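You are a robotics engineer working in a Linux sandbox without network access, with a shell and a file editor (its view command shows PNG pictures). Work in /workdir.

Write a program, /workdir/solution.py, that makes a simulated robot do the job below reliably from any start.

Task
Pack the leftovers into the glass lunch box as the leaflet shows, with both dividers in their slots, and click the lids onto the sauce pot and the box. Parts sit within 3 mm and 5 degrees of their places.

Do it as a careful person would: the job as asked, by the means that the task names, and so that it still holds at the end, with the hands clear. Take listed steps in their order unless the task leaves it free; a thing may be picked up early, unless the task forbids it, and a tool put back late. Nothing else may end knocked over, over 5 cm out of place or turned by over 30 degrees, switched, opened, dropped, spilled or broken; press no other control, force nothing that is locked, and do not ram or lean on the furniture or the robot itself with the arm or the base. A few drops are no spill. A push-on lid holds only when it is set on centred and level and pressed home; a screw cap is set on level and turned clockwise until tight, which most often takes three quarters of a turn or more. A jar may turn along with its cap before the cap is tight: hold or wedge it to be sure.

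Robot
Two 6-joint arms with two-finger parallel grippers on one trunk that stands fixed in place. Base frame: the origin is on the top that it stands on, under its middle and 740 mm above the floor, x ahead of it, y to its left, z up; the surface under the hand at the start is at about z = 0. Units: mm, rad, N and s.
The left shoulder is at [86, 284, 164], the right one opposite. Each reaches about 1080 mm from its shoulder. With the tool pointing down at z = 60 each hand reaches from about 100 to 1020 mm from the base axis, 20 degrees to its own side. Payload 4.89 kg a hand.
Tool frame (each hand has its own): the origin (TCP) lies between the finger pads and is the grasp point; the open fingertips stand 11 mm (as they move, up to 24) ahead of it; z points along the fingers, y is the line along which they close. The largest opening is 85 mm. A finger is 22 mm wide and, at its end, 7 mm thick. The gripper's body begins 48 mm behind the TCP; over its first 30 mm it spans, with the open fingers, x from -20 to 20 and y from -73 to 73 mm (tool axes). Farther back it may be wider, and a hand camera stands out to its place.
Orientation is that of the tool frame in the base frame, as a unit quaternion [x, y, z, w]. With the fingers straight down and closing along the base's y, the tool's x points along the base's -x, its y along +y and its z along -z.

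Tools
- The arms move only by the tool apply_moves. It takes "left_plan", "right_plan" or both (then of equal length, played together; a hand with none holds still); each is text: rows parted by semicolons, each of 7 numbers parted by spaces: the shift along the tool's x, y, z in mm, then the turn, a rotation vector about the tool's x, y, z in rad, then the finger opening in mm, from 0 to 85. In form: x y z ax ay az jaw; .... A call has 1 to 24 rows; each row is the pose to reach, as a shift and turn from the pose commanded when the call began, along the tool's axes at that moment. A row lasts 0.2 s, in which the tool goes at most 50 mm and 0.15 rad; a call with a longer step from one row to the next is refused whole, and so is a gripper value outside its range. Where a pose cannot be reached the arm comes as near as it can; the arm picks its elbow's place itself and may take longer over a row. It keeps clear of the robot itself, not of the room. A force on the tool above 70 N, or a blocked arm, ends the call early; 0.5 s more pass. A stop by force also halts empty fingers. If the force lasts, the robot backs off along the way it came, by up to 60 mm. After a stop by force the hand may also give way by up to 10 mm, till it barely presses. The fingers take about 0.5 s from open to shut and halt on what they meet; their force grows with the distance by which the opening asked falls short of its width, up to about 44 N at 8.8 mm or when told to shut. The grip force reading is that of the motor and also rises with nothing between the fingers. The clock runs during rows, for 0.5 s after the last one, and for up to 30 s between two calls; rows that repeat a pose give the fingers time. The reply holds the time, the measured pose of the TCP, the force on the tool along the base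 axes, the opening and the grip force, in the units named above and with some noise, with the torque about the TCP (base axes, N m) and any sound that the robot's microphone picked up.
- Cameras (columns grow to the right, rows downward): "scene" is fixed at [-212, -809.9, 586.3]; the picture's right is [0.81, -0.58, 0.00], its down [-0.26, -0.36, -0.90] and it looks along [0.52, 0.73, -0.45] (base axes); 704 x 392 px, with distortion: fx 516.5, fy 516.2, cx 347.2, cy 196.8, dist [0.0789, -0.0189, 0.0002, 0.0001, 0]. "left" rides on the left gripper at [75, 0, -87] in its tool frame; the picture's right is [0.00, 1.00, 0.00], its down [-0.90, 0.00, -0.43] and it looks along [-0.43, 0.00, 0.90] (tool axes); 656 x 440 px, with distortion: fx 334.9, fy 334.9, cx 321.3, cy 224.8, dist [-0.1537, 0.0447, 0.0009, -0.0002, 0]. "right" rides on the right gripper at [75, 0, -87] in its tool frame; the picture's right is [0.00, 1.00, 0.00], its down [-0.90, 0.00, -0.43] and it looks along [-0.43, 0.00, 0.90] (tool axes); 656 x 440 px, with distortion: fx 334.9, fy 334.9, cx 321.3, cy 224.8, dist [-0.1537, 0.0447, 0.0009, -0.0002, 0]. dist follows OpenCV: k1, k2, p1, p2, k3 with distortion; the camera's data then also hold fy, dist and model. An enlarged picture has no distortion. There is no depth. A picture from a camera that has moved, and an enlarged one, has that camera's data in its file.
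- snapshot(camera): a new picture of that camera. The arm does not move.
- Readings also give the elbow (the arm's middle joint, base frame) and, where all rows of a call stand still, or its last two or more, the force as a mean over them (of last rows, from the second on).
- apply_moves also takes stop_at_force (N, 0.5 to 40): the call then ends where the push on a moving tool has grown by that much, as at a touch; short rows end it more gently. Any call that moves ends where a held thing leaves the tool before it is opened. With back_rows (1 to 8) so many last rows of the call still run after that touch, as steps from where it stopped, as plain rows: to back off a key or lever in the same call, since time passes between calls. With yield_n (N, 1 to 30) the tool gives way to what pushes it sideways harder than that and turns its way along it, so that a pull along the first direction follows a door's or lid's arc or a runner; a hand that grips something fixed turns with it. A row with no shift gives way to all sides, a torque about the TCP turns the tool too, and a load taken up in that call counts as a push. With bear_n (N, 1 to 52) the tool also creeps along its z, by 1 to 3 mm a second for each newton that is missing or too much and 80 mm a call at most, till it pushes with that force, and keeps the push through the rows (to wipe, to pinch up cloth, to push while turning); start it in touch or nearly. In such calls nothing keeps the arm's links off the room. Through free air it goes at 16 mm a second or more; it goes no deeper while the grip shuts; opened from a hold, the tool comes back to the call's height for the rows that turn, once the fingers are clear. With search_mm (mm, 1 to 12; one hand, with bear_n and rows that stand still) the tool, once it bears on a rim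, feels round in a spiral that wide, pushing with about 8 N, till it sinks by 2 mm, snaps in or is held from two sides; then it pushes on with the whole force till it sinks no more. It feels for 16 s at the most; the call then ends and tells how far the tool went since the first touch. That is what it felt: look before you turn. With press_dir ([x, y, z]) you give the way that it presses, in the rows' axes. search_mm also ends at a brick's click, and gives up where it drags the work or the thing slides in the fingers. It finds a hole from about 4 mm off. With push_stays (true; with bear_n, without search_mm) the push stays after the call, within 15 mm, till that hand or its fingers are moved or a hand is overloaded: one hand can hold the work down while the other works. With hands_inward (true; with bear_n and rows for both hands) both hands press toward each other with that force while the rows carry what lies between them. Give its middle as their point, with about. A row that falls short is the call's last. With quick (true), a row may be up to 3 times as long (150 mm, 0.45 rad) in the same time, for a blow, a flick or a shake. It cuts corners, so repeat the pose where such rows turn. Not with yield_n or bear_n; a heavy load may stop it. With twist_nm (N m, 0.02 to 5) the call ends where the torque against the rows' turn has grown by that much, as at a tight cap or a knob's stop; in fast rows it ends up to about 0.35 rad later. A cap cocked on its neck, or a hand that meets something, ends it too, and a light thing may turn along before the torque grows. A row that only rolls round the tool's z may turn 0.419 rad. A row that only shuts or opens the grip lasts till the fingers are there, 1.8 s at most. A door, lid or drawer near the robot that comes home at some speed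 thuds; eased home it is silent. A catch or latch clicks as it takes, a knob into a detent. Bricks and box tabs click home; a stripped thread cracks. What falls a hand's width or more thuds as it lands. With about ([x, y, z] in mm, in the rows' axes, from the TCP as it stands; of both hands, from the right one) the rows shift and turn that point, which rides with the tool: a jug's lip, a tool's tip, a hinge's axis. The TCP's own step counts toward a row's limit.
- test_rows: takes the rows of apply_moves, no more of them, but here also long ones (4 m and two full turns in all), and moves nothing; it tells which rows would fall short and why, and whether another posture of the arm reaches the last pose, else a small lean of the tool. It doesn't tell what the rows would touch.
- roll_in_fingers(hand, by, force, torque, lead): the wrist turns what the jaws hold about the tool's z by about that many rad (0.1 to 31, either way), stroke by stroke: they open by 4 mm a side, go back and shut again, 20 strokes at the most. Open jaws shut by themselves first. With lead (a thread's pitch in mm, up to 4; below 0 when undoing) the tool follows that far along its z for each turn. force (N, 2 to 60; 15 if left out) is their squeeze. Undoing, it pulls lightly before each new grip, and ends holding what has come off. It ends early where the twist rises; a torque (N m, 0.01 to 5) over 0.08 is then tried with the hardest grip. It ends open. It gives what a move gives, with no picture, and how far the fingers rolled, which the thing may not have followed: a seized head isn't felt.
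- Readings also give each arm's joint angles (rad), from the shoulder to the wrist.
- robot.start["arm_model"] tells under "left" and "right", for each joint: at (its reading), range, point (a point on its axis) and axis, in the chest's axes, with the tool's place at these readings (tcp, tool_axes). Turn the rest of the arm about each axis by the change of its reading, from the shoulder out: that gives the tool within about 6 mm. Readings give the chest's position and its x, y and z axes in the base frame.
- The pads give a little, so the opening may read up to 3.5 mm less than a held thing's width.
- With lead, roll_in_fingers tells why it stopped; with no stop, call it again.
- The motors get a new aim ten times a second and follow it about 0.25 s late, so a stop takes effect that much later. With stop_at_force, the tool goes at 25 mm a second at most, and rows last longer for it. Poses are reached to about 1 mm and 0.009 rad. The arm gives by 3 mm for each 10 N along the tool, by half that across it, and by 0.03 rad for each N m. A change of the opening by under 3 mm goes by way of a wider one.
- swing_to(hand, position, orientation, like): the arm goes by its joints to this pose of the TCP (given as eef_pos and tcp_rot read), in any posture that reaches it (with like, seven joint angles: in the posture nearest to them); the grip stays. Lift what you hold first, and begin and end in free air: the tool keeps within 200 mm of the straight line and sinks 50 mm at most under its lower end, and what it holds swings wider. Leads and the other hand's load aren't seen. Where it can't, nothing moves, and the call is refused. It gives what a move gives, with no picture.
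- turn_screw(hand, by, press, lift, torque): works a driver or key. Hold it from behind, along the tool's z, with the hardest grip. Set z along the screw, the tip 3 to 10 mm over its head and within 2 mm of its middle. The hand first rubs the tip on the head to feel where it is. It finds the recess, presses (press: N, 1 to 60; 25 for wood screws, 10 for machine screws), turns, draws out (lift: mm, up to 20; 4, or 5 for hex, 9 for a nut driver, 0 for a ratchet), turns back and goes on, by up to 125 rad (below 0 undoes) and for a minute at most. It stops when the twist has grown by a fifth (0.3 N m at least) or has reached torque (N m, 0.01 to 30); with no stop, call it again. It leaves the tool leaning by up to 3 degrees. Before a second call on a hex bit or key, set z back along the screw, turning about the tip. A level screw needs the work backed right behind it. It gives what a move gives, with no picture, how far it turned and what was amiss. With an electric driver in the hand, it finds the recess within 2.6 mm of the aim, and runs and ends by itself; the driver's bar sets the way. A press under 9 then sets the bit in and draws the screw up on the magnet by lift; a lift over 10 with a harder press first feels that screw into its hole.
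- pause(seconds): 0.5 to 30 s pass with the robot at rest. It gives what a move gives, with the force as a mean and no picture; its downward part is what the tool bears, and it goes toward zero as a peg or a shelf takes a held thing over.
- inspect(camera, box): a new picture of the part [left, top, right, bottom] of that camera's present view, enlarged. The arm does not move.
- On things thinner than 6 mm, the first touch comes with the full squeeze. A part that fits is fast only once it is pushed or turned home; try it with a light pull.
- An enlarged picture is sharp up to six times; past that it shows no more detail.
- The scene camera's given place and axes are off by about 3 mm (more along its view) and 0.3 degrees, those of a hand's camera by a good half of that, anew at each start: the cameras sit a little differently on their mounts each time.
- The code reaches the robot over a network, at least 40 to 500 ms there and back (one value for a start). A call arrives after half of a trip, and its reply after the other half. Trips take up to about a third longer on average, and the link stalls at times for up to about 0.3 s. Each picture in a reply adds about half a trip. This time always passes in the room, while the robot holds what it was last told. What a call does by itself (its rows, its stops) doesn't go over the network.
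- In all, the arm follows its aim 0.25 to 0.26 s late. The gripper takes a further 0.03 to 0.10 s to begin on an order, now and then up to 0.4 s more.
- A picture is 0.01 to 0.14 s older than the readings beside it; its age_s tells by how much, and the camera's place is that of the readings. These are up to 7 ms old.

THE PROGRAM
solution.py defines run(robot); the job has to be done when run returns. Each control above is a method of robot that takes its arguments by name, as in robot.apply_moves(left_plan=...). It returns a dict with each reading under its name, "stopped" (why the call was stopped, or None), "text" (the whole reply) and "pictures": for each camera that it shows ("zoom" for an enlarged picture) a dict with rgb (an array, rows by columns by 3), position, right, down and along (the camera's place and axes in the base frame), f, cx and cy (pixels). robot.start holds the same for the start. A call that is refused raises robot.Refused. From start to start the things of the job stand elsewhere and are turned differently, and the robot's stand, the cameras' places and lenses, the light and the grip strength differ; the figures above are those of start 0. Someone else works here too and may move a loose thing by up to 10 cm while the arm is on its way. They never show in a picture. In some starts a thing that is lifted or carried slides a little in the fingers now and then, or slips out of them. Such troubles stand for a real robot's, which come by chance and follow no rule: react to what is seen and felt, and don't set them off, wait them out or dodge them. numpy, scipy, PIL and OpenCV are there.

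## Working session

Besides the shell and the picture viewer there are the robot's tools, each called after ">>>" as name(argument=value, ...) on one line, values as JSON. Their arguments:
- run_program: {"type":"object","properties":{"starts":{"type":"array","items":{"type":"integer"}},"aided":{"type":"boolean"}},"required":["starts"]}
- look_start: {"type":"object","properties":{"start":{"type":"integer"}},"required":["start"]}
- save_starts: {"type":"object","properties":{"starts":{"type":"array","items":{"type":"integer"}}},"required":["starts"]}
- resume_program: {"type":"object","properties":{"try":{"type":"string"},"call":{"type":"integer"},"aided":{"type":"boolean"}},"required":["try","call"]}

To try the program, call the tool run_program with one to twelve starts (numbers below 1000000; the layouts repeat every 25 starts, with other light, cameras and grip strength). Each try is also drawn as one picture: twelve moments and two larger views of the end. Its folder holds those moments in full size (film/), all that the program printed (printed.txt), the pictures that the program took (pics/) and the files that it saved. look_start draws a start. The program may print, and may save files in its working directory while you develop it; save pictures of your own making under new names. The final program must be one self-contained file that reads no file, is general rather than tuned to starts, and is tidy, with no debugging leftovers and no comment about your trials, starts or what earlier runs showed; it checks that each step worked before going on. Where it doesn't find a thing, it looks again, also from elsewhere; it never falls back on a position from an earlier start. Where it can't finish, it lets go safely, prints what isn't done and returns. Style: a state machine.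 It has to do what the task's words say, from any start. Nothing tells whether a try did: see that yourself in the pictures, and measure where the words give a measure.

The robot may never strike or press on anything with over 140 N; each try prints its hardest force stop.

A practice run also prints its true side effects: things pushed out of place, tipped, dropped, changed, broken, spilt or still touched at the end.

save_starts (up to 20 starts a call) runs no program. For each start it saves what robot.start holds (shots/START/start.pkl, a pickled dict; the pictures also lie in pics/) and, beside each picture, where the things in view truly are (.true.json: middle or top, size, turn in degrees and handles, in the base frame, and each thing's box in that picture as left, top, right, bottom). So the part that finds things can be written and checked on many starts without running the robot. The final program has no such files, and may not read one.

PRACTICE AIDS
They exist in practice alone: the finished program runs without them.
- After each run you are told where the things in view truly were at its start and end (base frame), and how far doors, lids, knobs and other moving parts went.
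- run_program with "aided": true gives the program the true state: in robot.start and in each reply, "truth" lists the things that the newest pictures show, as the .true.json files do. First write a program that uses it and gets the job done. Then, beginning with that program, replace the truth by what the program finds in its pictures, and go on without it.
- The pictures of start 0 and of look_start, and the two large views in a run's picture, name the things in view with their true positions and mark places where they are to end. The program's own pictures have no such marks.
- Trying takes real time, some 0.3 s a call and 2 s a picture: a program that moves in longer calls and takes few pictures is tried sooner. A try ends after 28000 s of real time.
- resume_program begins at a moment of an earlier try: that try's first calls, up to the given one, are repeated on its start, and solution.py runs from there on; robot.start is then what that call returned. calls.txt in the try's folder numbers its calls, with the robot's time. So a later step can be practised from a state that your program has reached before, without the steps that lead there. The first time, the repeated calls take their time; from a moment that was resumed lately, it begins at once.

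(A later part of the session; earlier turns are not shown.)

View /workdir/runs/014_start3/film.png

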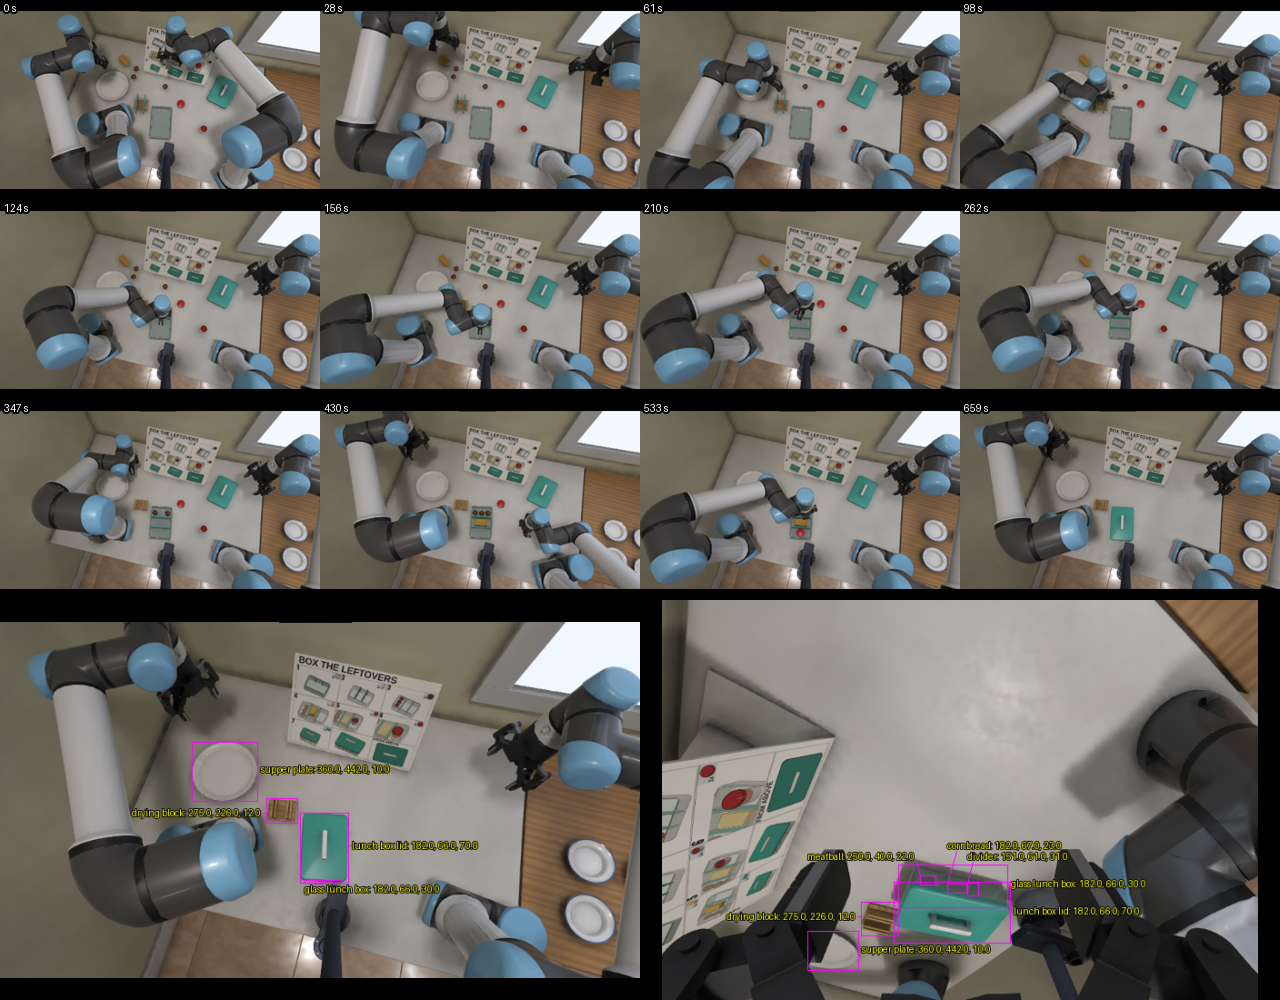

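```bash
cd /workdir; grep -v -E "cand|plate|wall|fit survey" runs/014_start3/log.txt | cut -c1-200 | sed -n 30,175p
```

```text
 30 mv l 65.3 16 [398.1, 439.9, 330.6] F [-0.2, 0.6, -0.6] g 85.5 0.1
 31 mv r 68.5 12 [197.2, 71.8, 176.8] F [-0.3, 0.6, -0.3] g 85.3 0.0
 33 mv r 73.4 18 [182.6, 65.9, 177.3] F [0.4, -0.4, 0.2] g 85.3 0.0
 35 mv r 78.3 18 [183.7, 83.7, 178.3] F [-0.5, 0.1, 0.5] g 85.3 0.0
 36 eyes [array([ 1.9, -1.4, -1.5, -2.5, -0. , -0.7]), array([ 0.6, -0.6, 0.1, -0.3, 1.8, 0.6])]
 36 fit track divider [277.8 204.9 24.5] tilt 0.0 q 0.53 ERR [-1.2 1.9 -6.5] y-0.2 truetilt 0
 36 fit track divider [270.2 252.9 24.5] tilt 0.0 q 0.56 ERR [-0.8 2.9 -6.5] y-0.8 truetilt 0
 36 fit track meatball [432.4 102.7 16. ] tilt 0.0 q 0.99 ERR [-0.6 -0.3 0. ] truetilt 0
 36 fit track meatball [515. 323.8 16. ] tilt 0.0 q 0.98 ERR [-0. -1.2 0. ] truetilt 0
 36 fit track meatball [453.1 323.9 16. ] tilt 0.0 q 0.93 ERR [ 0.1 -1.1 0. ] truetilt 0
 36 fit track cornbread [553.1 418.1 17. ] tilt 0.0 q 0.99 ERR [ 0.1 -0.9 0. ] y-0.3 truetilt 0
 36 fit track sauce pot [ 212.1 -181.3 18. ] tilt 0.0 q 0.91 ERR [-0.9 -1.3 0. ] truetilt 0
 36 fit track pot lid [342.7 -21.5 5.5] tilt 0.0 q 1.0 ERR [-0.3 -0.5 -0.5] truetilt 0
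 36 fit track box lid [ 487.5 -265.9 20.5] tilt 0.0 q 0.88 ERR [-0.5 -0.9 -0.5] y-0.4 truetilt 0
 36 STATE CHOOSE None 78.3
 36 STATE PICK divider 78.3
 37 mv r 91.6 15 [298.8, -121.8, 260.0] F [-0.4, 0.2, 0.4] g 85.3 0.0
 38 mv r 95.2 14 [400.5, -300.0, 331.3] F [-0.8, -0.1, -0.4] g 85.3 0.0
 39 test every row is in reach
 39 grasp left cost 24/0 open 20 tilt 0
 40 mv l 98.4 10 [278.1, 203.0, 150.7] F [0.3, 0.4, -0.4] g 19.6 0.2
 41 fit track divider [277.2 202.2 24.5] tilt 0.0 q 0.98 ERR [-1.8 -0.8 -6.5] y-0.1 truetilt 0
 42 mv l 100.8 5 [278.3, 202.3, 90.1] F [0.3, 0.6, 0.3] g 19.6 0.1
 43 fit track divider [277.4 202.2 24.5] tilt 0.0 q 0.99 ERR [-1.6 -0.8 -6.5] y-0.1 truetilt 0
 44 mv l 102.5 2 [277.5, 200.9, 90.6] F [-0.6, -0.3, 0.5] g 19.6 0.1
 45 mv l 103.7 2 [277.1, 203.2, 89.5] F [1.1, 0.8, 0.0] g 19.6 0.1
 46 mv l 104.9 2 [277.3, 202.2, 89.3] F [-0.8, 0.3, -0.3] g 19.6 0.1
 47 mv l 107.3 8 [277.0, 202.8, 51.9] F [0.0, 0.2, -0.1] g 19.6 0.0 stop_at_force=4
 48 mv l 108.9 3 [277.1, 202.7, 52.0] F [0.1, -0.3, -0.1] g 4.1 38.0
 49 mv l 110.8 5 [277.1, 202.5, 77.4] F [-0.3, -0.7, -0.4] g 4.1 37.7
 50 mv l 112.5 4 [276.7, 202.8, 123.8] F [0.6, 0.2, -0.3] g 4.1 37.7
 50 STATE CARRY divider 112.5
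 51 mv l 116.1 14 [218.0, 80.1, 123.7] F [-0.9, -0.3, 0.0] g 4.1 38.0
 53 fit held divider [217.6 80.5 102. ] tilt 0.7 q 0.92 ERR [-0.4 -0.5 -0. ] y0.1 truetilt 1
 53 slid [ 0.35 -0.547 -5.787 0.003 -0.009 -0.001]
 53 fit track lunch box [187. 75.8 30. ] tilt 0.0 q 0.97 ERR [ 0. -0.2 0. ] y0.2 truetilt 0
 53 landing [0. 0. 0.] 0 0.0
 54 mv l 118.7 2 [218.1, 80.1, 111.1] F [0.3, -0.1, -0.3] g 4.1 37.6
 54 STATE SET_IN divider 118.7
 55 mv l 121.9 12 [218.1, 79.9, 55.3] F [0.9, 0.1, -0.1] g 4.1 38.1 stop_at_force=9
 56 mv l 124.2 12 [217.9, 79.8, 51.9] F [0.0, -0.5, 1.1] g 4.1 38.1 stop_at_force=10 stopped in row 8 (left hand): the force on the tool changed by as much as was asked; the c
 56 touch at [-0.3 -0.3 -0.3]
 57 mv l 125.9 3 [217.9, 79.7, 51.9] F [-0.7, 0.4, -0.2] g 12.3 0.0
 58 mv l 128.1 7 [218.3, 79.9, 101.8] F [0.5, -0.9, -0.5] g 12.3 0.0
 58 STATE CHECK divider 128.1
 59 mv l 129.5 3 [223.5, 44.9, 144.1] F [0.4, 0.7, -0.3] g 85.3 0.0
 60 fit track lunch box [187.4 76.3 30. ] tilt 0.0 q 0.99 ERR [-0.6 0.3 0. ] y0.3 truetilt 0
 60 fit track divider [218.1 80.9 30.5] tilt 0.0 q 0.98 ERR [ 0.1 -0.1 -0.5] y0.2 truetilt 0
 60 SEAT divider seen [-0. 0.4 0. ] TRUE [ 0.6 -0.2 0.5] yaw 0.0 tilt 0
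 60 STATE CHOOSE divider 129.5
 60 STATE PICK divider 129.5
 61 test every row is in reach
 61 grasp left cost 14/0 open 20 tilt 0
 62 mv l 134.9 15 [270.5, 250.0, 151.9] F [-0.5, 0.2, 0.2] g 20.5 0.0
 63 fit track divider [272.9 250.5 24.5] tilt 0.0 q 0.98 ERR [ 1.9 0.5 -6.5] y-0.2 truetilt 0
 64 mv l 137.4 5 [272.9, 251.2, 90.3] F [0.6, 0.3, -1.2] g 20.5 0.0
 65 fit track divider [271.1 250.7 24.5] tilt 0.0 q 1.0 ERR [ 0.1 0.7 -6.5] y-0.1 truetilt 0
 66 mv l 139.2 2 [271.6, 251.0, 90.4] F [-0.4, -0.7, 0.4] g 20.5 0.1
 67 mv l 140.4 2 [270.9, 250.8, 89.4] F [0.7, -0.1, -0.8] g 20.5 0.0
 68 mv l 142.8 8 [270.9, 250.3, 51.7] F [0.4, 0.8, 0.6] g 20.5 0.1 stop_at_force=4
 69 mv l 144.3 3 [270.8, 250.3, 51.5] F [-0.4, -0.6, 1.5] g 4.1 37.7
 70 mv l 146.2 5 [270.5, 250.5, 76.5] F [-0.2, 1.3, -0.2] g 4.1 37.5
 71 mv l 147.8 4 [270.1, 250.5, 123.5] F [0.0, 0.2, 0.5] g 4.1 37.7
 71 STATE CARRY divider 147.8
 72 mv l 151.4 14 [159.0, 70.6, 122.7] F [-0.4, 0.1, 0.2] g 4.1 37.7
 74 fit held divider [158.7 69.3 102.1] tilt 0.4 q 0.93 ERR [-0.3 -1.7 0.1] y-0.3 truetilt 0
 74 slid [-0.881 -0.438 -6.388 0.002 -0.004 -0.005]
 74 fit track lunch box [187. 75.8 30. ] tilt 0.0 q 0.98 ERR [-1. -0.2 0. ] y0.3 truetilt 0
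 74 landing [0. 0. 0.] 0 0.0
 75 mv l 154.0 2 [155.8, 72.5, 111.3] F [-0.2, -1.0, -0.9] g 4.1 37.9
 76 mv l 155.2 2 [156.5, 72.3, 109.4] F [-0.8, 0.4, -0.6] g 4.1 38.2
 77 mv l 156.4 2 [156.8, 71.6, 110.0] F [-0.1, 0.1, 0.0] g 4.1 38.3
 78 mv l 157.6 2 [156.9, 71.7, 110.0] F [-0.1, -0.2, -0.4] g 4.1 37.9
 78 STATE SET_IN divider 157.6
 79 mv l 160.8 12 [156.5, 72.0, 54.6] F [0.5, -0.6, -0.2] g 4.1 37.7 stop_at_force=9
 80 mv l 163.2 12 [156.3, 72.1, 51.3] F [-0.1, -0.3, 0.0] g 4.1 38.3 stop_at_force=10 stopped in row 8 (left hand): the force on the tool changed by as much as was asked; the c
 80 touch at [-0.3 0.1 0.2]
 81 mv l 164.7 3 [156.3, 72.1, 51.3] F [1.0, 0.4, -0.2] g 11.8 0.0
 82 mv l 166.9 7 [156.1, 72.3, 101.9] F [0.0, -0.4, 0.1] g 11.8 0.1
 82 STATE CHECK divider 166.9
 83 mv l 168.3 3 [162.5, 35.1, 145.1] F [0.4, 0.2, 0.1] g 85.3 0.1
 84 fit track lunch box [186.9 76.2 30. ] tilt 0.0 q 0.99 ERR [-1.1 0.2 0. ] y0.2 truetilt 0
 84 fit track divider [156.1 73.3 30.5] tilt 0.0 q 1.0 ERR [-0.9 1.3 -0.5] y0.3 truetilt 0
 84 SEAT divider seen [-0. -2. 0.] TRUE [ 0.2 -0.9 0.5] yaw 0.0 tilt 0
 84 STATE CHOOSE divider 168.3
 84 STATE PICK meatball 168.3
 85 test every row is in reach
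 85 grasp left cost 40/0 open 49 tilt 0
 86 mv l 174.3 8 [432.6, 102.5, 130.8] F [0.4, 0.5, 0.5] g 49.4 0.1
 87 fit track meatball [432.3 103.9 16. ] tilt 0.0 q 1.0 ERR [-0.7 0.9 0. ] truetilt 0
 88 mv l 176.7 5 [432.4, 103.0, 71.5] F [0.4, 0.8, -0.4] g 49.4 0.1
 89 fit track meatball [432.2 104.3 16. ] tilt 0.0 q 1.0 ERR [-0.8 1.3 0. ] truetilt 0
 90 mv l 178.6 2 [432.3, 103.9, 70.6] F [-0.2, 0.9, -0.1] g 49.4 0.1
 91 mv l 179.7 2 [431.9, 104.2, 71.4] F [-0.9, 0.2, -0.3] g 49.4 0.0
 92 mv l 182.2 8 [431.8, 104.5, 32.3] F [-0.6, 0.6, -0.2] g 49.4 0.2 stop_at_force=4
 93 mv l 183.8 3 [431.7, 104.5, 32.4] F [-0.1, 0.4, -0.1] g 33.4 38.9
 94 mv l 185.6 5 [431.7, 104.5, 57.8] F [-0.5, 0.5, 0.0] g 33.4 39.1
 95 mv l 187.2 4 [432.1, 104.8, 104.1] F [1.0, 0.5, 0.4] g 33.4 38.9
 95 STATE CARRY meatball 187.2
 96 mv l 190.1 10 [244.4, 111.4, 105.4] F [0.5, 0.5, 0.1] g 33.4 38.6
 98 fit held meatball [245.8 111.4 88.1] tilt 0.3 q 0.83 ERR [-0.2 0.4 -0.9] truetilt 2
 98 slid [-0.832 -0.008 0.855 0. -0. -0. ]
 98 fit track lunch box [186.8 76.3 30. ] tilt 0.0 q 0.97 ERR [-1.2 0.3 0. ] y0.2 truetilt 0
 98 landing [ 0. 13.5 8. ] 180 20.4
 99 mv l 192.6 2 [242.8, 110.9, 98.2] F [0.5, 0.5, 0.3] g 33.4 39.1
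 99 STATE SET_IN meatball 192.6
100 mv l 195.4 10 [242.8, 110.4, 49.2] F [0.1, -0.6, -0.6] g 33.4 39.0 stop_at_force=4
101 mv l 196.6 2 [243.1, 111.6, 50.0] F [0.6, -0.1, 0.6] g 33.4 38.9
102 mv l 197.8 2 [243.3, 110.2, 50.7] F [-0.7, 0.2, 0.0] g 33.4 39.2
103 mv l 199.0 2 [243.1, 111.3, 49.9] F [-0.2, -1.0, 0.6] g 33.4 38.7
104 mv l 200.2 2 [243.4, 110.4, 50.8] F [0.2, -0.2, 1.0] g 33.4 39.3
105 mv l 201.8 4 [243.1, 111.0, 47.5] F [0.4, -0.4, -0.7] g 33.4 39.5 stop_at_force=3
105 touch at [-0. 0.2 0.2]
106 mv l 203.4 3 [243.1, 111.1, 47.4] F [0.2, -0.7, -0.8] g 37.4 0.1
107 mv l 205.6 7 [242.6, 110.5, 97.3] F [0.4, 0.0, 0.4] g 37.4 0.1
107 STATE CHECK meatball 205.6
108 mv l 209.7 16 [241.2, 75.7, 145.0] F [-0.4, -0.4, 0.4] g 85.0 0.0
109 fit track lunch box [187.6 77.8 30. ] tilt 0.0 q 0.98 ERR [-0.4 -0.2 0. ] y-0.1 truetilt 0
109 fit track meatball [243.6 114.5 22. ] tilt 0.0 q 1.0 ERR [-0.4 0.5 0. ] truetilt 0
109 SEAT meatball seen [ 1. 11.9 -0. ] TRUE [ 1.1 12.8 0. ] yaw -22.0 tilt 0
109 STATE NUDGE meatball 209.7
110 mv l 213.6 12 [246.0, 85.1, 95.1] F [0.4, 0.3, -0.8] g 0.1 28.3
111 mv l 215.0 3 [246.0, 85.1, 95.1] F [-0.5, 0.4, 0.4] g 0.1 28.9
112 mv l 216.3 2 [246.0, 85.1, 95.1] F [0.1, 0.5, -0.1] g 0.1 28.5
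113 mv l 217.5 2 [246.8, 84.7, 94.9] F [-0.5, 0.0, 0.1] g 0.1 28.4
114 mv l 218.7 2 [245.9, 84.4, 95.5] F [0.6, -0.7, 0.6] g 0.1 28.3
115 mv l 219.9 2 [246.8, 85.6, 95.5] F [1.3, -0.3, 0.3] g 0.1 28.7
116 mv l 223.1 12 [245.7, 84.7, 40.1] F [0.4, -0.7, 0.9] g 0.1 28.4 stop_at_force=4
117 mv l 224.4 2 [246.8, 84.7, 40.1] F [0.4, -0.3, -0.3] g 0.1 28.4
118 mv l 225.7 2 [246.7, 84.8, 40.0] F [0.1, 0.0, 0.0] g 0.1 28.8
119 mv l 226.8 2 [245.6, 84.5, 41.1] F [0.4, 0.1, 1.2] g 0.1 28.7
120 mv l 228.0 2 [246.7, 85.0, 39.8] F [-0.2, 0.4, 0.5] g 0.1 28.8
121 mv l 230.8 10 [245.4, 99.5, 40.4] F [-0.6, 0.5, 0.3] g 0.1 28.1 stop_at_force=8
121 pushed to [ 0.4 0.3 -0.1]
122 mv l 233.2 8 [244.1, 95.9, 95.8] F [0.3, 0.3, 0.6] g 0.1 28.5
122 STATE CHECK meatball 233.2
123 mv l 234.7 3 [206.6, 120.2, 136.2] F [0.2, 0.7, 0.0] g 85.5 0.1
124 fit track lunch box [187.1 77.3 30. ] tilt 0.0 q 0.98 ERR [-0.9 -0.7 0. ] y-0.0 truetilt 0
124 fit track meatball [242.2 127.1 22. ] tilt 0.0 q 0.98 ERR [0.2 0.1 0. ] truetilt 0
124 SEAT meatball seen [-0.4 -1. -0. ] TRUE [ 0.8 -0.4 0. ] yaw -21.0 tilt 0
124 STATE CHOOSE meatball 234.7
124 STATE PICK meatball 234.7
125 test every row is in reach
125 grasp left cost 39/0 open 49 tilt 0
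126 mv l 244.6 20 [516.3, 324.9, 131.8] F [0.4, 0.2, 0.3] g 49.2 0.0
127 fit track meatball [514.9 324.9 16. ] tilt 0.0 q 1.0 ERR [-0.1 -0.1 0. ] truetilt 0
```

```bash
cd /workdir; grep -E "block" runs/014_start3/log.txt | cut -c1-160|head -20; grep -v -E "cand|plate|wall|fit survey| test |STATE" runs/014_start3/log.txt | cut -c1-150 | awk '$1>=140 && ($2!="mv" || $1>=300)' 
```

```text
 20 cand drying block with both dividers [275. 224. 12.] 4.9 0.4
 20 cand drying block with both dividers [277. 225. 12.] 4.89 0.47
 20 cand drying block with both dividers [275. 225. 12.] 4.87 0.44
 20 cand drying block [ 294. -554. 12.] 6.43 0.0
 20 cand drying block [ 586. -563. 12.] 3.61 0.01
 20 cand drying block [ 435. -586. 12.] 5.31 0.0
 20 cand drying block [279. 224. 12.] 4.33 0.29
 20 cand drying block [276. 225. 12.] 3.64 0.49
 20 fit survey drying block [ 294.3 -553.7 12. ] tilt 0.0 q None ERR [ 19.3 -779.7 0. ] y81.4 truetilt 0
 36 cand drying block with both dividers [274. 226. 12.] 4.92 0.42
 36 cand drying block with both dividers [276. 227. 12.] 4.92 0.47
 36 cand drying block with both dividers [274. 226. 12.] 4.9 0.41
 36 cand drying block [ 297. -552. 12.] 6.43 0.0
 36 cand drying block [ 603. -553. 12.] 3.59 0.01
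 36 cand drying block [278. 225. 12.] 4.33 0.3
 36 cand drying block [278. 225. 12.] 4.35 0.33
 36 cand drying block [ 146. -552. 12.] 3.44 0.0
 36 fit survey drying block [ 296.8 -552.3 12. ] tilt 0.0 q None ERR [ 21.8 -778.3 0. ] y83.9 truetilt 0
146 touch at [-0. 0.2 -0.2]
150 fit track lunch box [188. 75.9 30. ] tilt 0.0 q 0.96 ERR [-1. -0.1 0. ] y0.1 truetilt 0
150 fit track meatball [254.1 61.2 22. ] tilt 0.0 q 0.88 ERR [ 0.1 -0.8 0. ] truetilt 0
150 SEAT meatball seen [ -0.4 -13.6 0. ] TRUE [ 0.5 -14.5 0. ] yaw -4.0 tilt 0
161 pushed to [ 0.3 -0.2 0. ]
164 fit track lunch box [187.8 76.1 30. ] tilt 0.0 q 0.98 ERR [-1.2 0.1 0. ] y0.1 truetilt 0
164 fit track meatball [256.6 46.9 22. ] tilt 0.0 q 0.84 ERR [-0.4 -1.1 0. ] truetilt 0
164 SEAT meatball seen [-0.8 1.2 -0. ] TRUE [-0.3 -0.2 0. ] yaw -1.0 tilt 0
165 grasp left cost 46/0 open 49 tilt 0
167 fit track meatball [452.2 325.2 16. ] tilt 0.0 q 1.0 ERR [-0.8 0.2 0. ] truetilt 0
169 fit track meatball [452.2 325.4 16. ] tilt 0.0 q 1.0 ERR [-0.8 0.4 0. ] truetilt 0
179 fit held meatball [248.5 87.2 88.3] tilt 0.2 q 0.96 ERR [0.5 0.2 0.3] truetilt 1
179 slid [ 0.282 0.031 -0.731 0. 0. 0. ]
179 fit track lunch box [188.2 76.2 30. ] tilt 0.0 q 0.99 ERR [-0.8 0.2 0. ] y0.3 truetilt 0
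179 landing [0. 0. 5.] 48 31.0
184 touch at [ 0.1 -0.3 -0.6]
188 fit track lunch box [189.2 74.4 30. ] tilt 0.0 q 0.99 ERR [ 0.2 -0.6 0. ] y0.2 truetilt 0
188 fit track meatball [249.3 84.3 22. ] tilt 0.0 q 0.89 ERR [-0.7 -0.7 0. ] truetilt 0
188 SEAT meatball seen [ 1.6 0.8 -0. ] TRUE [0.7 0.7 0. ] yaw 75.0 tilt 0
189 grasp left cost 21/0 open 85 tilt 0
191 fit track cornbread [552.1 418.8 17. ] tilt 0.0 q 1.0 ERR [-0.9 -0.2 0. ] y-0.0 truetilt 0
193 fit track cornbread [552. 419. 17.] tilt 0.0 q 1.0 ERR [-1. -0. 0.] y0.0 truetilt 0
203 fit held cornbread [188.7 74.8 88.5] tilt 0.4 q 0.97 ERR [-0.3 -0.2 -0.5] y0.1 truetilt 0
203 slid [-1.222 0.433 -0.049 0.003 0.01 0.002]
203 fit track lunch box [189.3 74.4 30. ] tilt 0.0 q 0.98 ERR [ 0.3 -0.6 0. ] y0.2 truetilt 0
203 landing [0. 0. 0.] 0 0.0
210 touch at [-0.3 0.1 0.5]
214 fit track lunch box [189.4 74. 30. ] tilt 0.0 q 1.0 ERR [ 0.4 -1. 0. ] y0.1 truetilt 0
214 fit track cornbread [189.2 74.5 23. ] tilt 0.0 q 1.0 ERR [ 0.2 -0.5 0. ] y0.2 truetilt 0
214 SEAT cornbread seen [ 0.1 -0.5 -0. ] TRUE [0. 0. 0.] yaw 0.0 tilt 0
216 grasp right cost 19/0 open 59 tilt 0
218 fit track sauce pot [ 212.1 -181. 18. ] tilt 0.0 q 1.0 ERR [-0.9 -1. 0. ] truetilt 0
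220 fit track sauce pot [ 212.4 -181.4 18. ] tilt 0.0 q 0.96 ERR [-0.6 -1.4 0. ] truetilt 0
229 fit held sauce pot [128.8 63.3 92.6] tilt 2.4 q 0.91 ERR [1.8 0.3 1.6] truetilt 0
229 slid [ 1.172 0.855 -1.453 0.005 0.041 0. ]
229 fit track lunch box [187.2 72.5 30. ] tilt 0.0 q 0.69 ERR [-1.8 -2.5 0. ] y-0.4 truetilt 0
229 landing [0. 0. 0.] 0 0.0
239 touch at [ 0.3 -0.3 2.1]
243 fit track lunch box [189.3 73.9 30. ] tilt 0.0 q 1.0 ERR [ 0.3 -1.1 0. ] y0.1 truetilt 0
243 fit track sauce pot [123.1 61.7 24. ] tilt 0.0 q 1.0 ERR [ 0.1 -1.3 0. ] truetilt 0
243 SEAT sauce pot seen [4.8 0.4 0. ] TRUE [4.6 0.4 0. ] yaw 34.0 tilt 0
245 grasp left cost 23/0 open 59 tilt 0
247 fit track sauce pot [122.9 62.4 24. ] tilt 0.0 q 0.81 ERR [-0.1 -0.6 0. ] truetilt 0
259 touch at [0.4 0.3 0. ]
263 fit track lunch box [189.3 74.2 30. ] tilt 0.0 q 1.0 ERR [ 0.3 -0.8 0. ] y0.0 truetilt 0
263 fit track sauce pot [127.9 62.7 24. ] tilt 0.0 q 0.98 ERR [-0.1 -0.3 0. ] truetilt 0
263 SEAT sauce pot seen [-0.1 0.7 0. ] TRUE [-0.3 1.2 0. ] yaw 24.0 tilt 0
264 grasp left cost 22/0 open 66 tilt 0
266 fit track pot lid [342.3 -21.1 5.5] tilt 0.0 q 1.0 ERR [-0.7 -0.1 -0.5] truetilt 0
268 fit track pot lid [342.4 -20.2 5.5] tilt 0.0 q 1.0 ERR [-0.6 0.8 -0.5] truetilt 0
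276 fit held pot lid [128.2 62.5 76.7] tilt 0.4 q 0.93 ERR [-0.8 -0.5 -0.3] truetilt 0
276 slid [-0.886 0.187 0.621 0.002 -0.01 0. ]
276 fit track lunch box [188.7 74.2 30. ] tilt 0.0 q 0.99 ERR [-0.3 -0.8 0. ] y0.0 truetilt 0
276 landing [-0.07117732 0.71128097 0. ] 0 0.0
281 touch at [-0. -0.3 1.1]
286 fit track lunch box [189. 74.2 30. ] tilt 0.0 q 1.0 ERR [-1. -0.8 0. ] y0.0 truetilt 0
286 fit track pot lid [127. 62. 40.] tilt 0.0 q 1.0 ERR [-1. -1. -1.] truetilt 0
286 SEAT pot lid seen [0.7 1.2 0. ] TRUE [0.6 1.1 1. ] yaw 65.0 tilt 0
288 fit track lunch box [188.9 74.4 30. ] tilt 0.0 q 0.99 ERR [-1.1 -0.6 0. ] y0.1 truetilt 0
288 fit track meatball [243.5 124.7 22. ] tilt 0.0 q 0.95 ERR [-0.5 -0.3 0. ] truetilt 0
288 SEAT meatball seen [-0.1 -1.5 0. ] TRUE [ 0.6 -1.4 0. ] yaw -20.0 tilt 0
288 fit track meatball [258. 46.6 22. ] tilt 0.0 q 0.83 ERR [ 0. -0.4 0. ] truetilt 0
288 SEAT meatball seen [-0.7 1. 0. ] TRUE [0.4 0.9 0. ] yaw -1.0 tilt 0
288 fit track meatball [249.2 84.4 22. ] tilt 0.0 q 0.88 ERR [-0.8 -0.6 0. ] truetilt 0
288 SEAT meatball seen [1.4 0.7 0. ] TRUE [1.7 0.6 0. ] yaw 75.0 tilt 0
290 fit track lunch box [188.9 74.1 30. ] tilt 0.0 q 1.0 ERR [-1.1 -0.9 0. ] y0.1 truetilt 0
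290 fit track cornbread [188.9 74.6 23. ] tilt 0.0 q 1.0 ERR [-1.1 -0.4 0. ] y0.2 truetilt 0
290 SEAT cornbread seen [-0.1 -0.5 0. ] TRUE [0. 0. 0.] yaw 0.0 tilt 0
290 fit track divider [219.4 78.9 30.5] tilt 0.0 q 0.54 ERR [-0.6 -1.1 -0.5] y-0.1 truetilt 0
290 SEAT divider seen [-0. 0.2 0. ] TRUE [0.6 0.3 0.5] yaw 0.0 tilt 0
290 SEAT divider seen [-0. -2.3 0. ] TRUE [ 0.4 -0.5 0.5] yaw 0.0 tilt 0
292 fit track lunch box [189.1 74.5 30. ] tilt 0.0 q 1.0 ERR [-0.9 -0.5 0. ] y0.2 truetilt 0
292 fit track cornbread [189.1 75. 23. ] tilt 0.0 q 1.0 ERR [-0.9 -0. 0. ] y0.2 truetilt 0
292 SEAT cornbread seen [-0.1 -0.5 0. ] TRUE [0. 0. 0.] yaw 0.0 tilt 0
292 fit track divider [219.6 79.6 30.5] tilt 0.0 q 0.56 ERR [-0.4 -0.4 -0.5] y0.3 truetilt 0
292 SEAT divider seen [0.2 0.5 0. ] TRUE [0.6 0.3 0.5] yaw 0.0 tilt 0
292 SEAT divider seen [ 0.1 -2. 0. ] TRUE [ 0.4 -0.5 0.5] yaw 0.0 tilt 0
294 fit track lunch box [188.9 74.8 30. ] tilt 0.0 q 1.0 ERR [-1.1 -0.2 0. ] y0.1 truetilt 0
294 fit track cornbread [188.9 75.2 23. ] tilt 0.0 q 1.0 ERR [-1.1 0.2 0. ] y0.3 truetilt 0
294 SEAT cornbread seen [-0.1 -0.4 0. ] TRUE [0. 0. 0.] yaw 0.0 tilt 0
294 fit track divider [218.8 82.8 30.5] tilt 0.0 q 0.91 ERR [-1.2 2.8 -0.5] y0.4 truetilt 0
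294 SEAT divider seen [ 0.1 -2.6 0. ] TRUE [0.6 0.3 0.5] yaw 0.0 tilt 0
294 fit track divider [157.9 70.9 30.5] tilt 0.0 q 1.0 ERR [-1.1 0.9 -0.5] y0.1 truetilt 0
294 SEAT divider seen [ 0.3 -1.7 0. ] TRUE [ 0.4 -0.5 0.5] yaw 0.0 tilt 0
296 grasp right cost 29/0 open 30 tilt 0
298 fit track box lid [ 487.4 -265.8 20.5] tilt 0.0 q 0.99 ERR [-0.6 -0.8 -0.5] y-0.5 truetilt 0
300 fit track box lid [ 487.7 -265.6 20.5] tilt 0.0 q 0.94 ERR [-0.3 -0.6 -0.5] y-0.4 truetilt 0
301 mv r 558.3 8 [488.2, -265.5, 48.8] F [0.3, 0.1, 0.9] g 29.8 0.1 stop_at_force=4
302 mv r 559.9 3 [488.2, -265.5, 48.9] F [-1.1, 0.1, 3.0] g 14.1 40.3
303 mv r 561.7 5 [487.7, -265.5, 73.4] F [-0.6, 0.1, -0.4] g 14.1 39.8
304 mv r 563.3 4 [488.3, -265.4, 120.8] F [-1.1, 0.3, -0.6] g 14.1 39.5
305 mv r 566.5 11 [328.4, -84.7, 192.6] F [1.7, 0.0, -0.1] g 14.1 40.0
306 mv r 569.5 11 [190.1, 74.9, 120.4] F [-0.4, 0.7, -0.8] g 14.1 39.8
308 fit held box lid [188.2 74. 91.6] tilt 0.9 q 0.89 ERR [-0.8 -1. -0.4] y-0.4 truetilt 0
308 slid [ 1.682 -0.612 0.352 0.007 -0.01 0.005]
308 fit track lunch box [187.1 71.9 30. ] tilt 0.0 q 1.0 ERR [-2.9 -3.1 0. ] y0.3 truetilt 0
308 landing [0. 0. 0.] 180 0.0
309 mv r 571.9 2 [189.6, 72.7, 113.9] F [0.1, -0.5, -1.0] g 14.1 39.9
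310 mv r 573.4 2 [190.7, 73.5, 106.9] F [2.3, 0.4, -0.7] g 14.1 40.4 stop_at_force=4 stopped in row 2 (right hand): the force on the tool changed by a
310 TROUBLE the box lid met something on its way in
311 mv r 574.8 3 [189.3, 72.1, 130.2] F [-0.1, 0.4, -1.1] g 14.1 39.9
312 mv r 576.0 2 [189.4, 72.5, 121.0] F [-0.5, -0.1, -1.0] g 14.1 39.7
314 fit held box lid [187.2 71.8 92.1] tilt 0.3 q 0.85 ERR [-0.8 -0.2 -0.9] y-0.1 truetilt 1
314 slid [-0.09 0.048 0.161 -0.001 -0.004 0.005]
314 fit track lunch box [186.7 71.5 30. ] tilt 0.0 q 1.0 ERR [-2.3 -2.5 0. ] y0.2 truetilt 0
314 landing [0. 0. 0.] 180 0.0
315 mv r 578.4 2 [189.3, 72.6, 114.3] F [-0.5, -0.6, -1.2] g 14.1 39.9
316 mv r 579.6 2 [189.2, 72.6, 114.3] F [-0.2, -0.1, -2.0] g 14.1 39.9
317 mv r 581.1 2 [189.9, 72.8, 106.6] F [1.0, 0.7, -1.3] g 14.1 39.4 stop_at_force=4 stopped in row 2 (right hand): the force on the tool changed by a
317 TROUBLE the box lid met something on its way in
318 mv r 582.5 3 [188.9, 71.3, 130.8] F [-0.2, 0.2, -1.8] g 14.1 39.7
319 mv r 583.7 2 [188.7, 72.8, 121.1] F [-0.5, 0.6, -0.5] g 14.1 39.3
321 fit held box lid [186.4 71.7 92.3] tilt 0.3 q 0.88 ERR [-0.6 -0.3 -0.7] y0.3 truetilt 1
321 slid [ 0.08 -0.138 -0.144 -0.001 0.003 0. ]
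321 fit track lunch box [186.3 71.4 30. ] tilt 0.0 q 1.0 ERR [-2.7 -2.6 0. ] y0.2 truetilt 0
321 landing [0. 0. 0.] 180 0.0
322 mv r 586.3 2 [188.6, 72.3, 114.3] F [0.4, -0.5, 0.0] g 14.1 39.9
323 mv r 587.6 3 [189.7, 73.5, 104.7] F [1.6, 1.7, -0.1] g 14.1 39.9 stop_at_force=4
324 mv r 588.9 2 [188.5, 72.2, 103.8] F [0.5, 2.2, -0.5] g 14.1 39.6
325 mv r 591.0 14 [188.2, 72.4, 100.0] F [-0.8, -0.7, 0.2] g 14.1 39.9 stop_at_force=3 stopped in row 7 (right hand): the force on the tool changed by
325 touch at [-0.4 0.1 1.7]
326 mv r 595.0 21 [188.0, 72.6, 98.2] F [0.2, 2.0, -0.2] g 14.1 40.0 stop_at_force=36 heard: snap stopped in row 16 (right hand): the force on the too
327 mv r 596.5 3 [188.1, 71.3, 97.8] F [-0.1, 0.4, 0.7] g 21.8 0.1
328 mv r 598.8 7 [187.8, 71.3, 147.8] F [-0.3, 0.0, -0.5] g 21.8 0.0
329 mv r 600.3 3 [180.2, 70.1, 208.4] F [0.3, 0.9, 0.3] g 85.6 0.1
331 fit track lunch box [184.4 69.4 30. ] tilt 0.0 q 1.0 ERR [-2.6 -2.6 0. ] y0.7 truetilt 0
331 fit track box lid [186.1 71.4 70.1] tilt 0.6 q 0.9 ERR [-0.9 -0.6 0.1] y-0.4 truetilt 0
331 SEAT box lid seen [-2.1 -1.7 0.6] TRUE [ 0. -0. 0.5] yaw 1.0 tilt 0
332 grasp right cost 39/0 open 30 tilt 0
333 mv r 605.2 2 [185.7, 73.1, 197.6] F [-0.4, 0.1, 0.1] g 30.3 0.1
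334 fit track box lid [186.9 71.6 70.1] tilt 0.6 q 0.96 ERR [-0.1 -0.4 0.1] y-0.4 truetilt 0
335 mv r 607.5 4 [186.8, 72.3, 142.6] F [0.0, 0.5, 0.2] g 30.3 0.0
336 mv r 610.1 9 [187.2, 72.3, 97.8] F [0.2, -0.9, -0.2] g 30.3 0.1 stop_at_force=4
337 mv r 611.7 3 [187.2, 72.5, 98.1] F [-0.6, 0.4, 0.7] g 14.2 33.5
338 mv r 613.1 1 [185.2, 69.1, 98.1] F [-3.1, -0.3, -0.5] g 14.2 32.7 stop_at_force=4 stopped in row 1 (right hand): the force on the tool changed by 
339 mv r 614.3 2 [185.0, 70.3, 99.3] F [0.8, 0.3, -6.3] g 14.2 33.0
340 mv r 615.5 2 [185.2, 69.8, 100.4] F [-0.4, 1.0, -9.1] g 14.2 32.6
341 mv r 616.6 2 [185.1, 69.7, 100.6] F [-1.3, -0.6, -9.3] g 14.2 33.3
342 mv r 617.9 2 [184.3, 69.4, 100.7] F [-1.6, 0.0, -8.9] g 14.2 32.7
343 mv r 619.6 12 [184.3, 69.4, 98.1] F [0.1, -1.2, -0.5] g 14.2 33.1 stop_at_force=3 stopped in row 4 (right hand): the force on the tool changed by 
343 touch at [-0.4 -0.1 0.6]
344 mv r 621.1 3 [184.4, 69.5, 98.1] F [0.1, 0.6, 0.0] g 21.7 0.1
345 mv r 623.3 7 [184.6, 69.3, 148.3] F [-1.2, 0.2, -0.3] g 21.7 0.0
346 mv r 624.7 3 [177.2, 67.8, 208.6] F [-0.7, 0.6, -0.8] g 84.9 0.1
348 fit track lunch box [181.2 66.2 30. ] tilt 0.0 q 1.0 ERR [-2.8 -2.8 0. ] y0.6 truetilt 0
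348 fit track box lid [183. 68.2 70.1] tilt 0.6 q 0.91 ERR [-1. -0.8 0.1] y-0.4 truetilt 0
348 SEAT box lid seen [-2.1 -1.6 0.6] TRUE [0. 0. 0.5] yaw 1.0 tilt 0
349 grasp right cost 32/0 open 30 tilt 0
350 mv r 631.5 13 [180.1, 68.4, 202.8] F [0.0, 0.0, -0.2] g 30.2 0.0
351 mv r 634.8 13 [183.6, 70.4, 198.0] F [-0.8, 0.7, -0.1] g 30.2 0.1
352 fit track box lid [183.3 68.3 70.1] tilt 0.6 q 0.98 ERR [-0.7 -0.7 0.1] y-0.6 truetilt 0
353 mv r 637.2 4 [183.2, 68.9, 142.0] F [-0.4, -0.3, 0.6] g 30.2 0.1
354 mv r 639.9 9 [183.2, 69.1, 99.2] F [0.3, 0.7, 0.8] g 30.2 0.2 stop_at_force=4
355 mv r 641.5 3 [183.1, 69.3, 99.5] F [-1.0, 0.2, 1.5] g 13.9 38.4
356 mv r 642.7 1 [183.2, 68.8, 99.5] F [0.3, 2.6, -0.6] g 13.9 38.5 stop_at_force=4 stopped in row 1 (right hand): the force on the tool changed by as
357 mv r 643.9 2 [180.9, 65.5, 99.5] F [-0.1, -0.6, -5.2] g 13.9 38.3
358 mv r 645.1 2 [180.7, 66.6, 100.8] F [-0.3, -0.3, -9.1] g 13.9 38.1
359 mv r 646.3 2 [181.8, 65.5, 102.2] F [0.5, 0.2, -9.1] g 13.9 37.9
360 mv r 647.5 2 [180.3, 66.1, 102.3] F [-0.4, 0.6, -8.2] g 13.9 38.3
361 mv r 649.5 12 [180.7, 66.5, 99.6] F [-0.7, -0.2, -1.4] g 13.9 38.3 stop_at_force=3 stopped in row 6 (right hand): the force on the tool changed by
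361 touch at [-0.4 0.4 0.6]
362 mv r 651.1 3 [180.7, 66.5, 99.6] F [0.5, 1.0, 0.3] g 22.3 0.0
363 mv r 653.0 6 [180.9, 65.8, 149.8] F [0.6, -0.3, 0.0] g 22.3 0.0
364 mv r 654.5 3 [188.2, 68.1, 209.3] F [-0.7, 0.4, -0.2] g 85.5 0.0
366 fit track lunch box [179. 63.5 30. ] tilt 0.0 q 1.0 ERR [-3. -2.5 0. ] y-0.0 truetilt 0
366 fit track box lid [180.7 65.4 70. ] tilt 0.6 q 0.95 ERR [-1.3 -0.6 -0. ] y0.0 truetilt 0
366 SEAT box lid seen [-2. -1.6 0.5] TRUE [0. 0. 0.5] yaw 0.0 tilt 0
367 mv r 659.0 12 [400.3, -299.2, 331.0] F [-0.4, -0.2, -0.2] g 85.5 0.0
```

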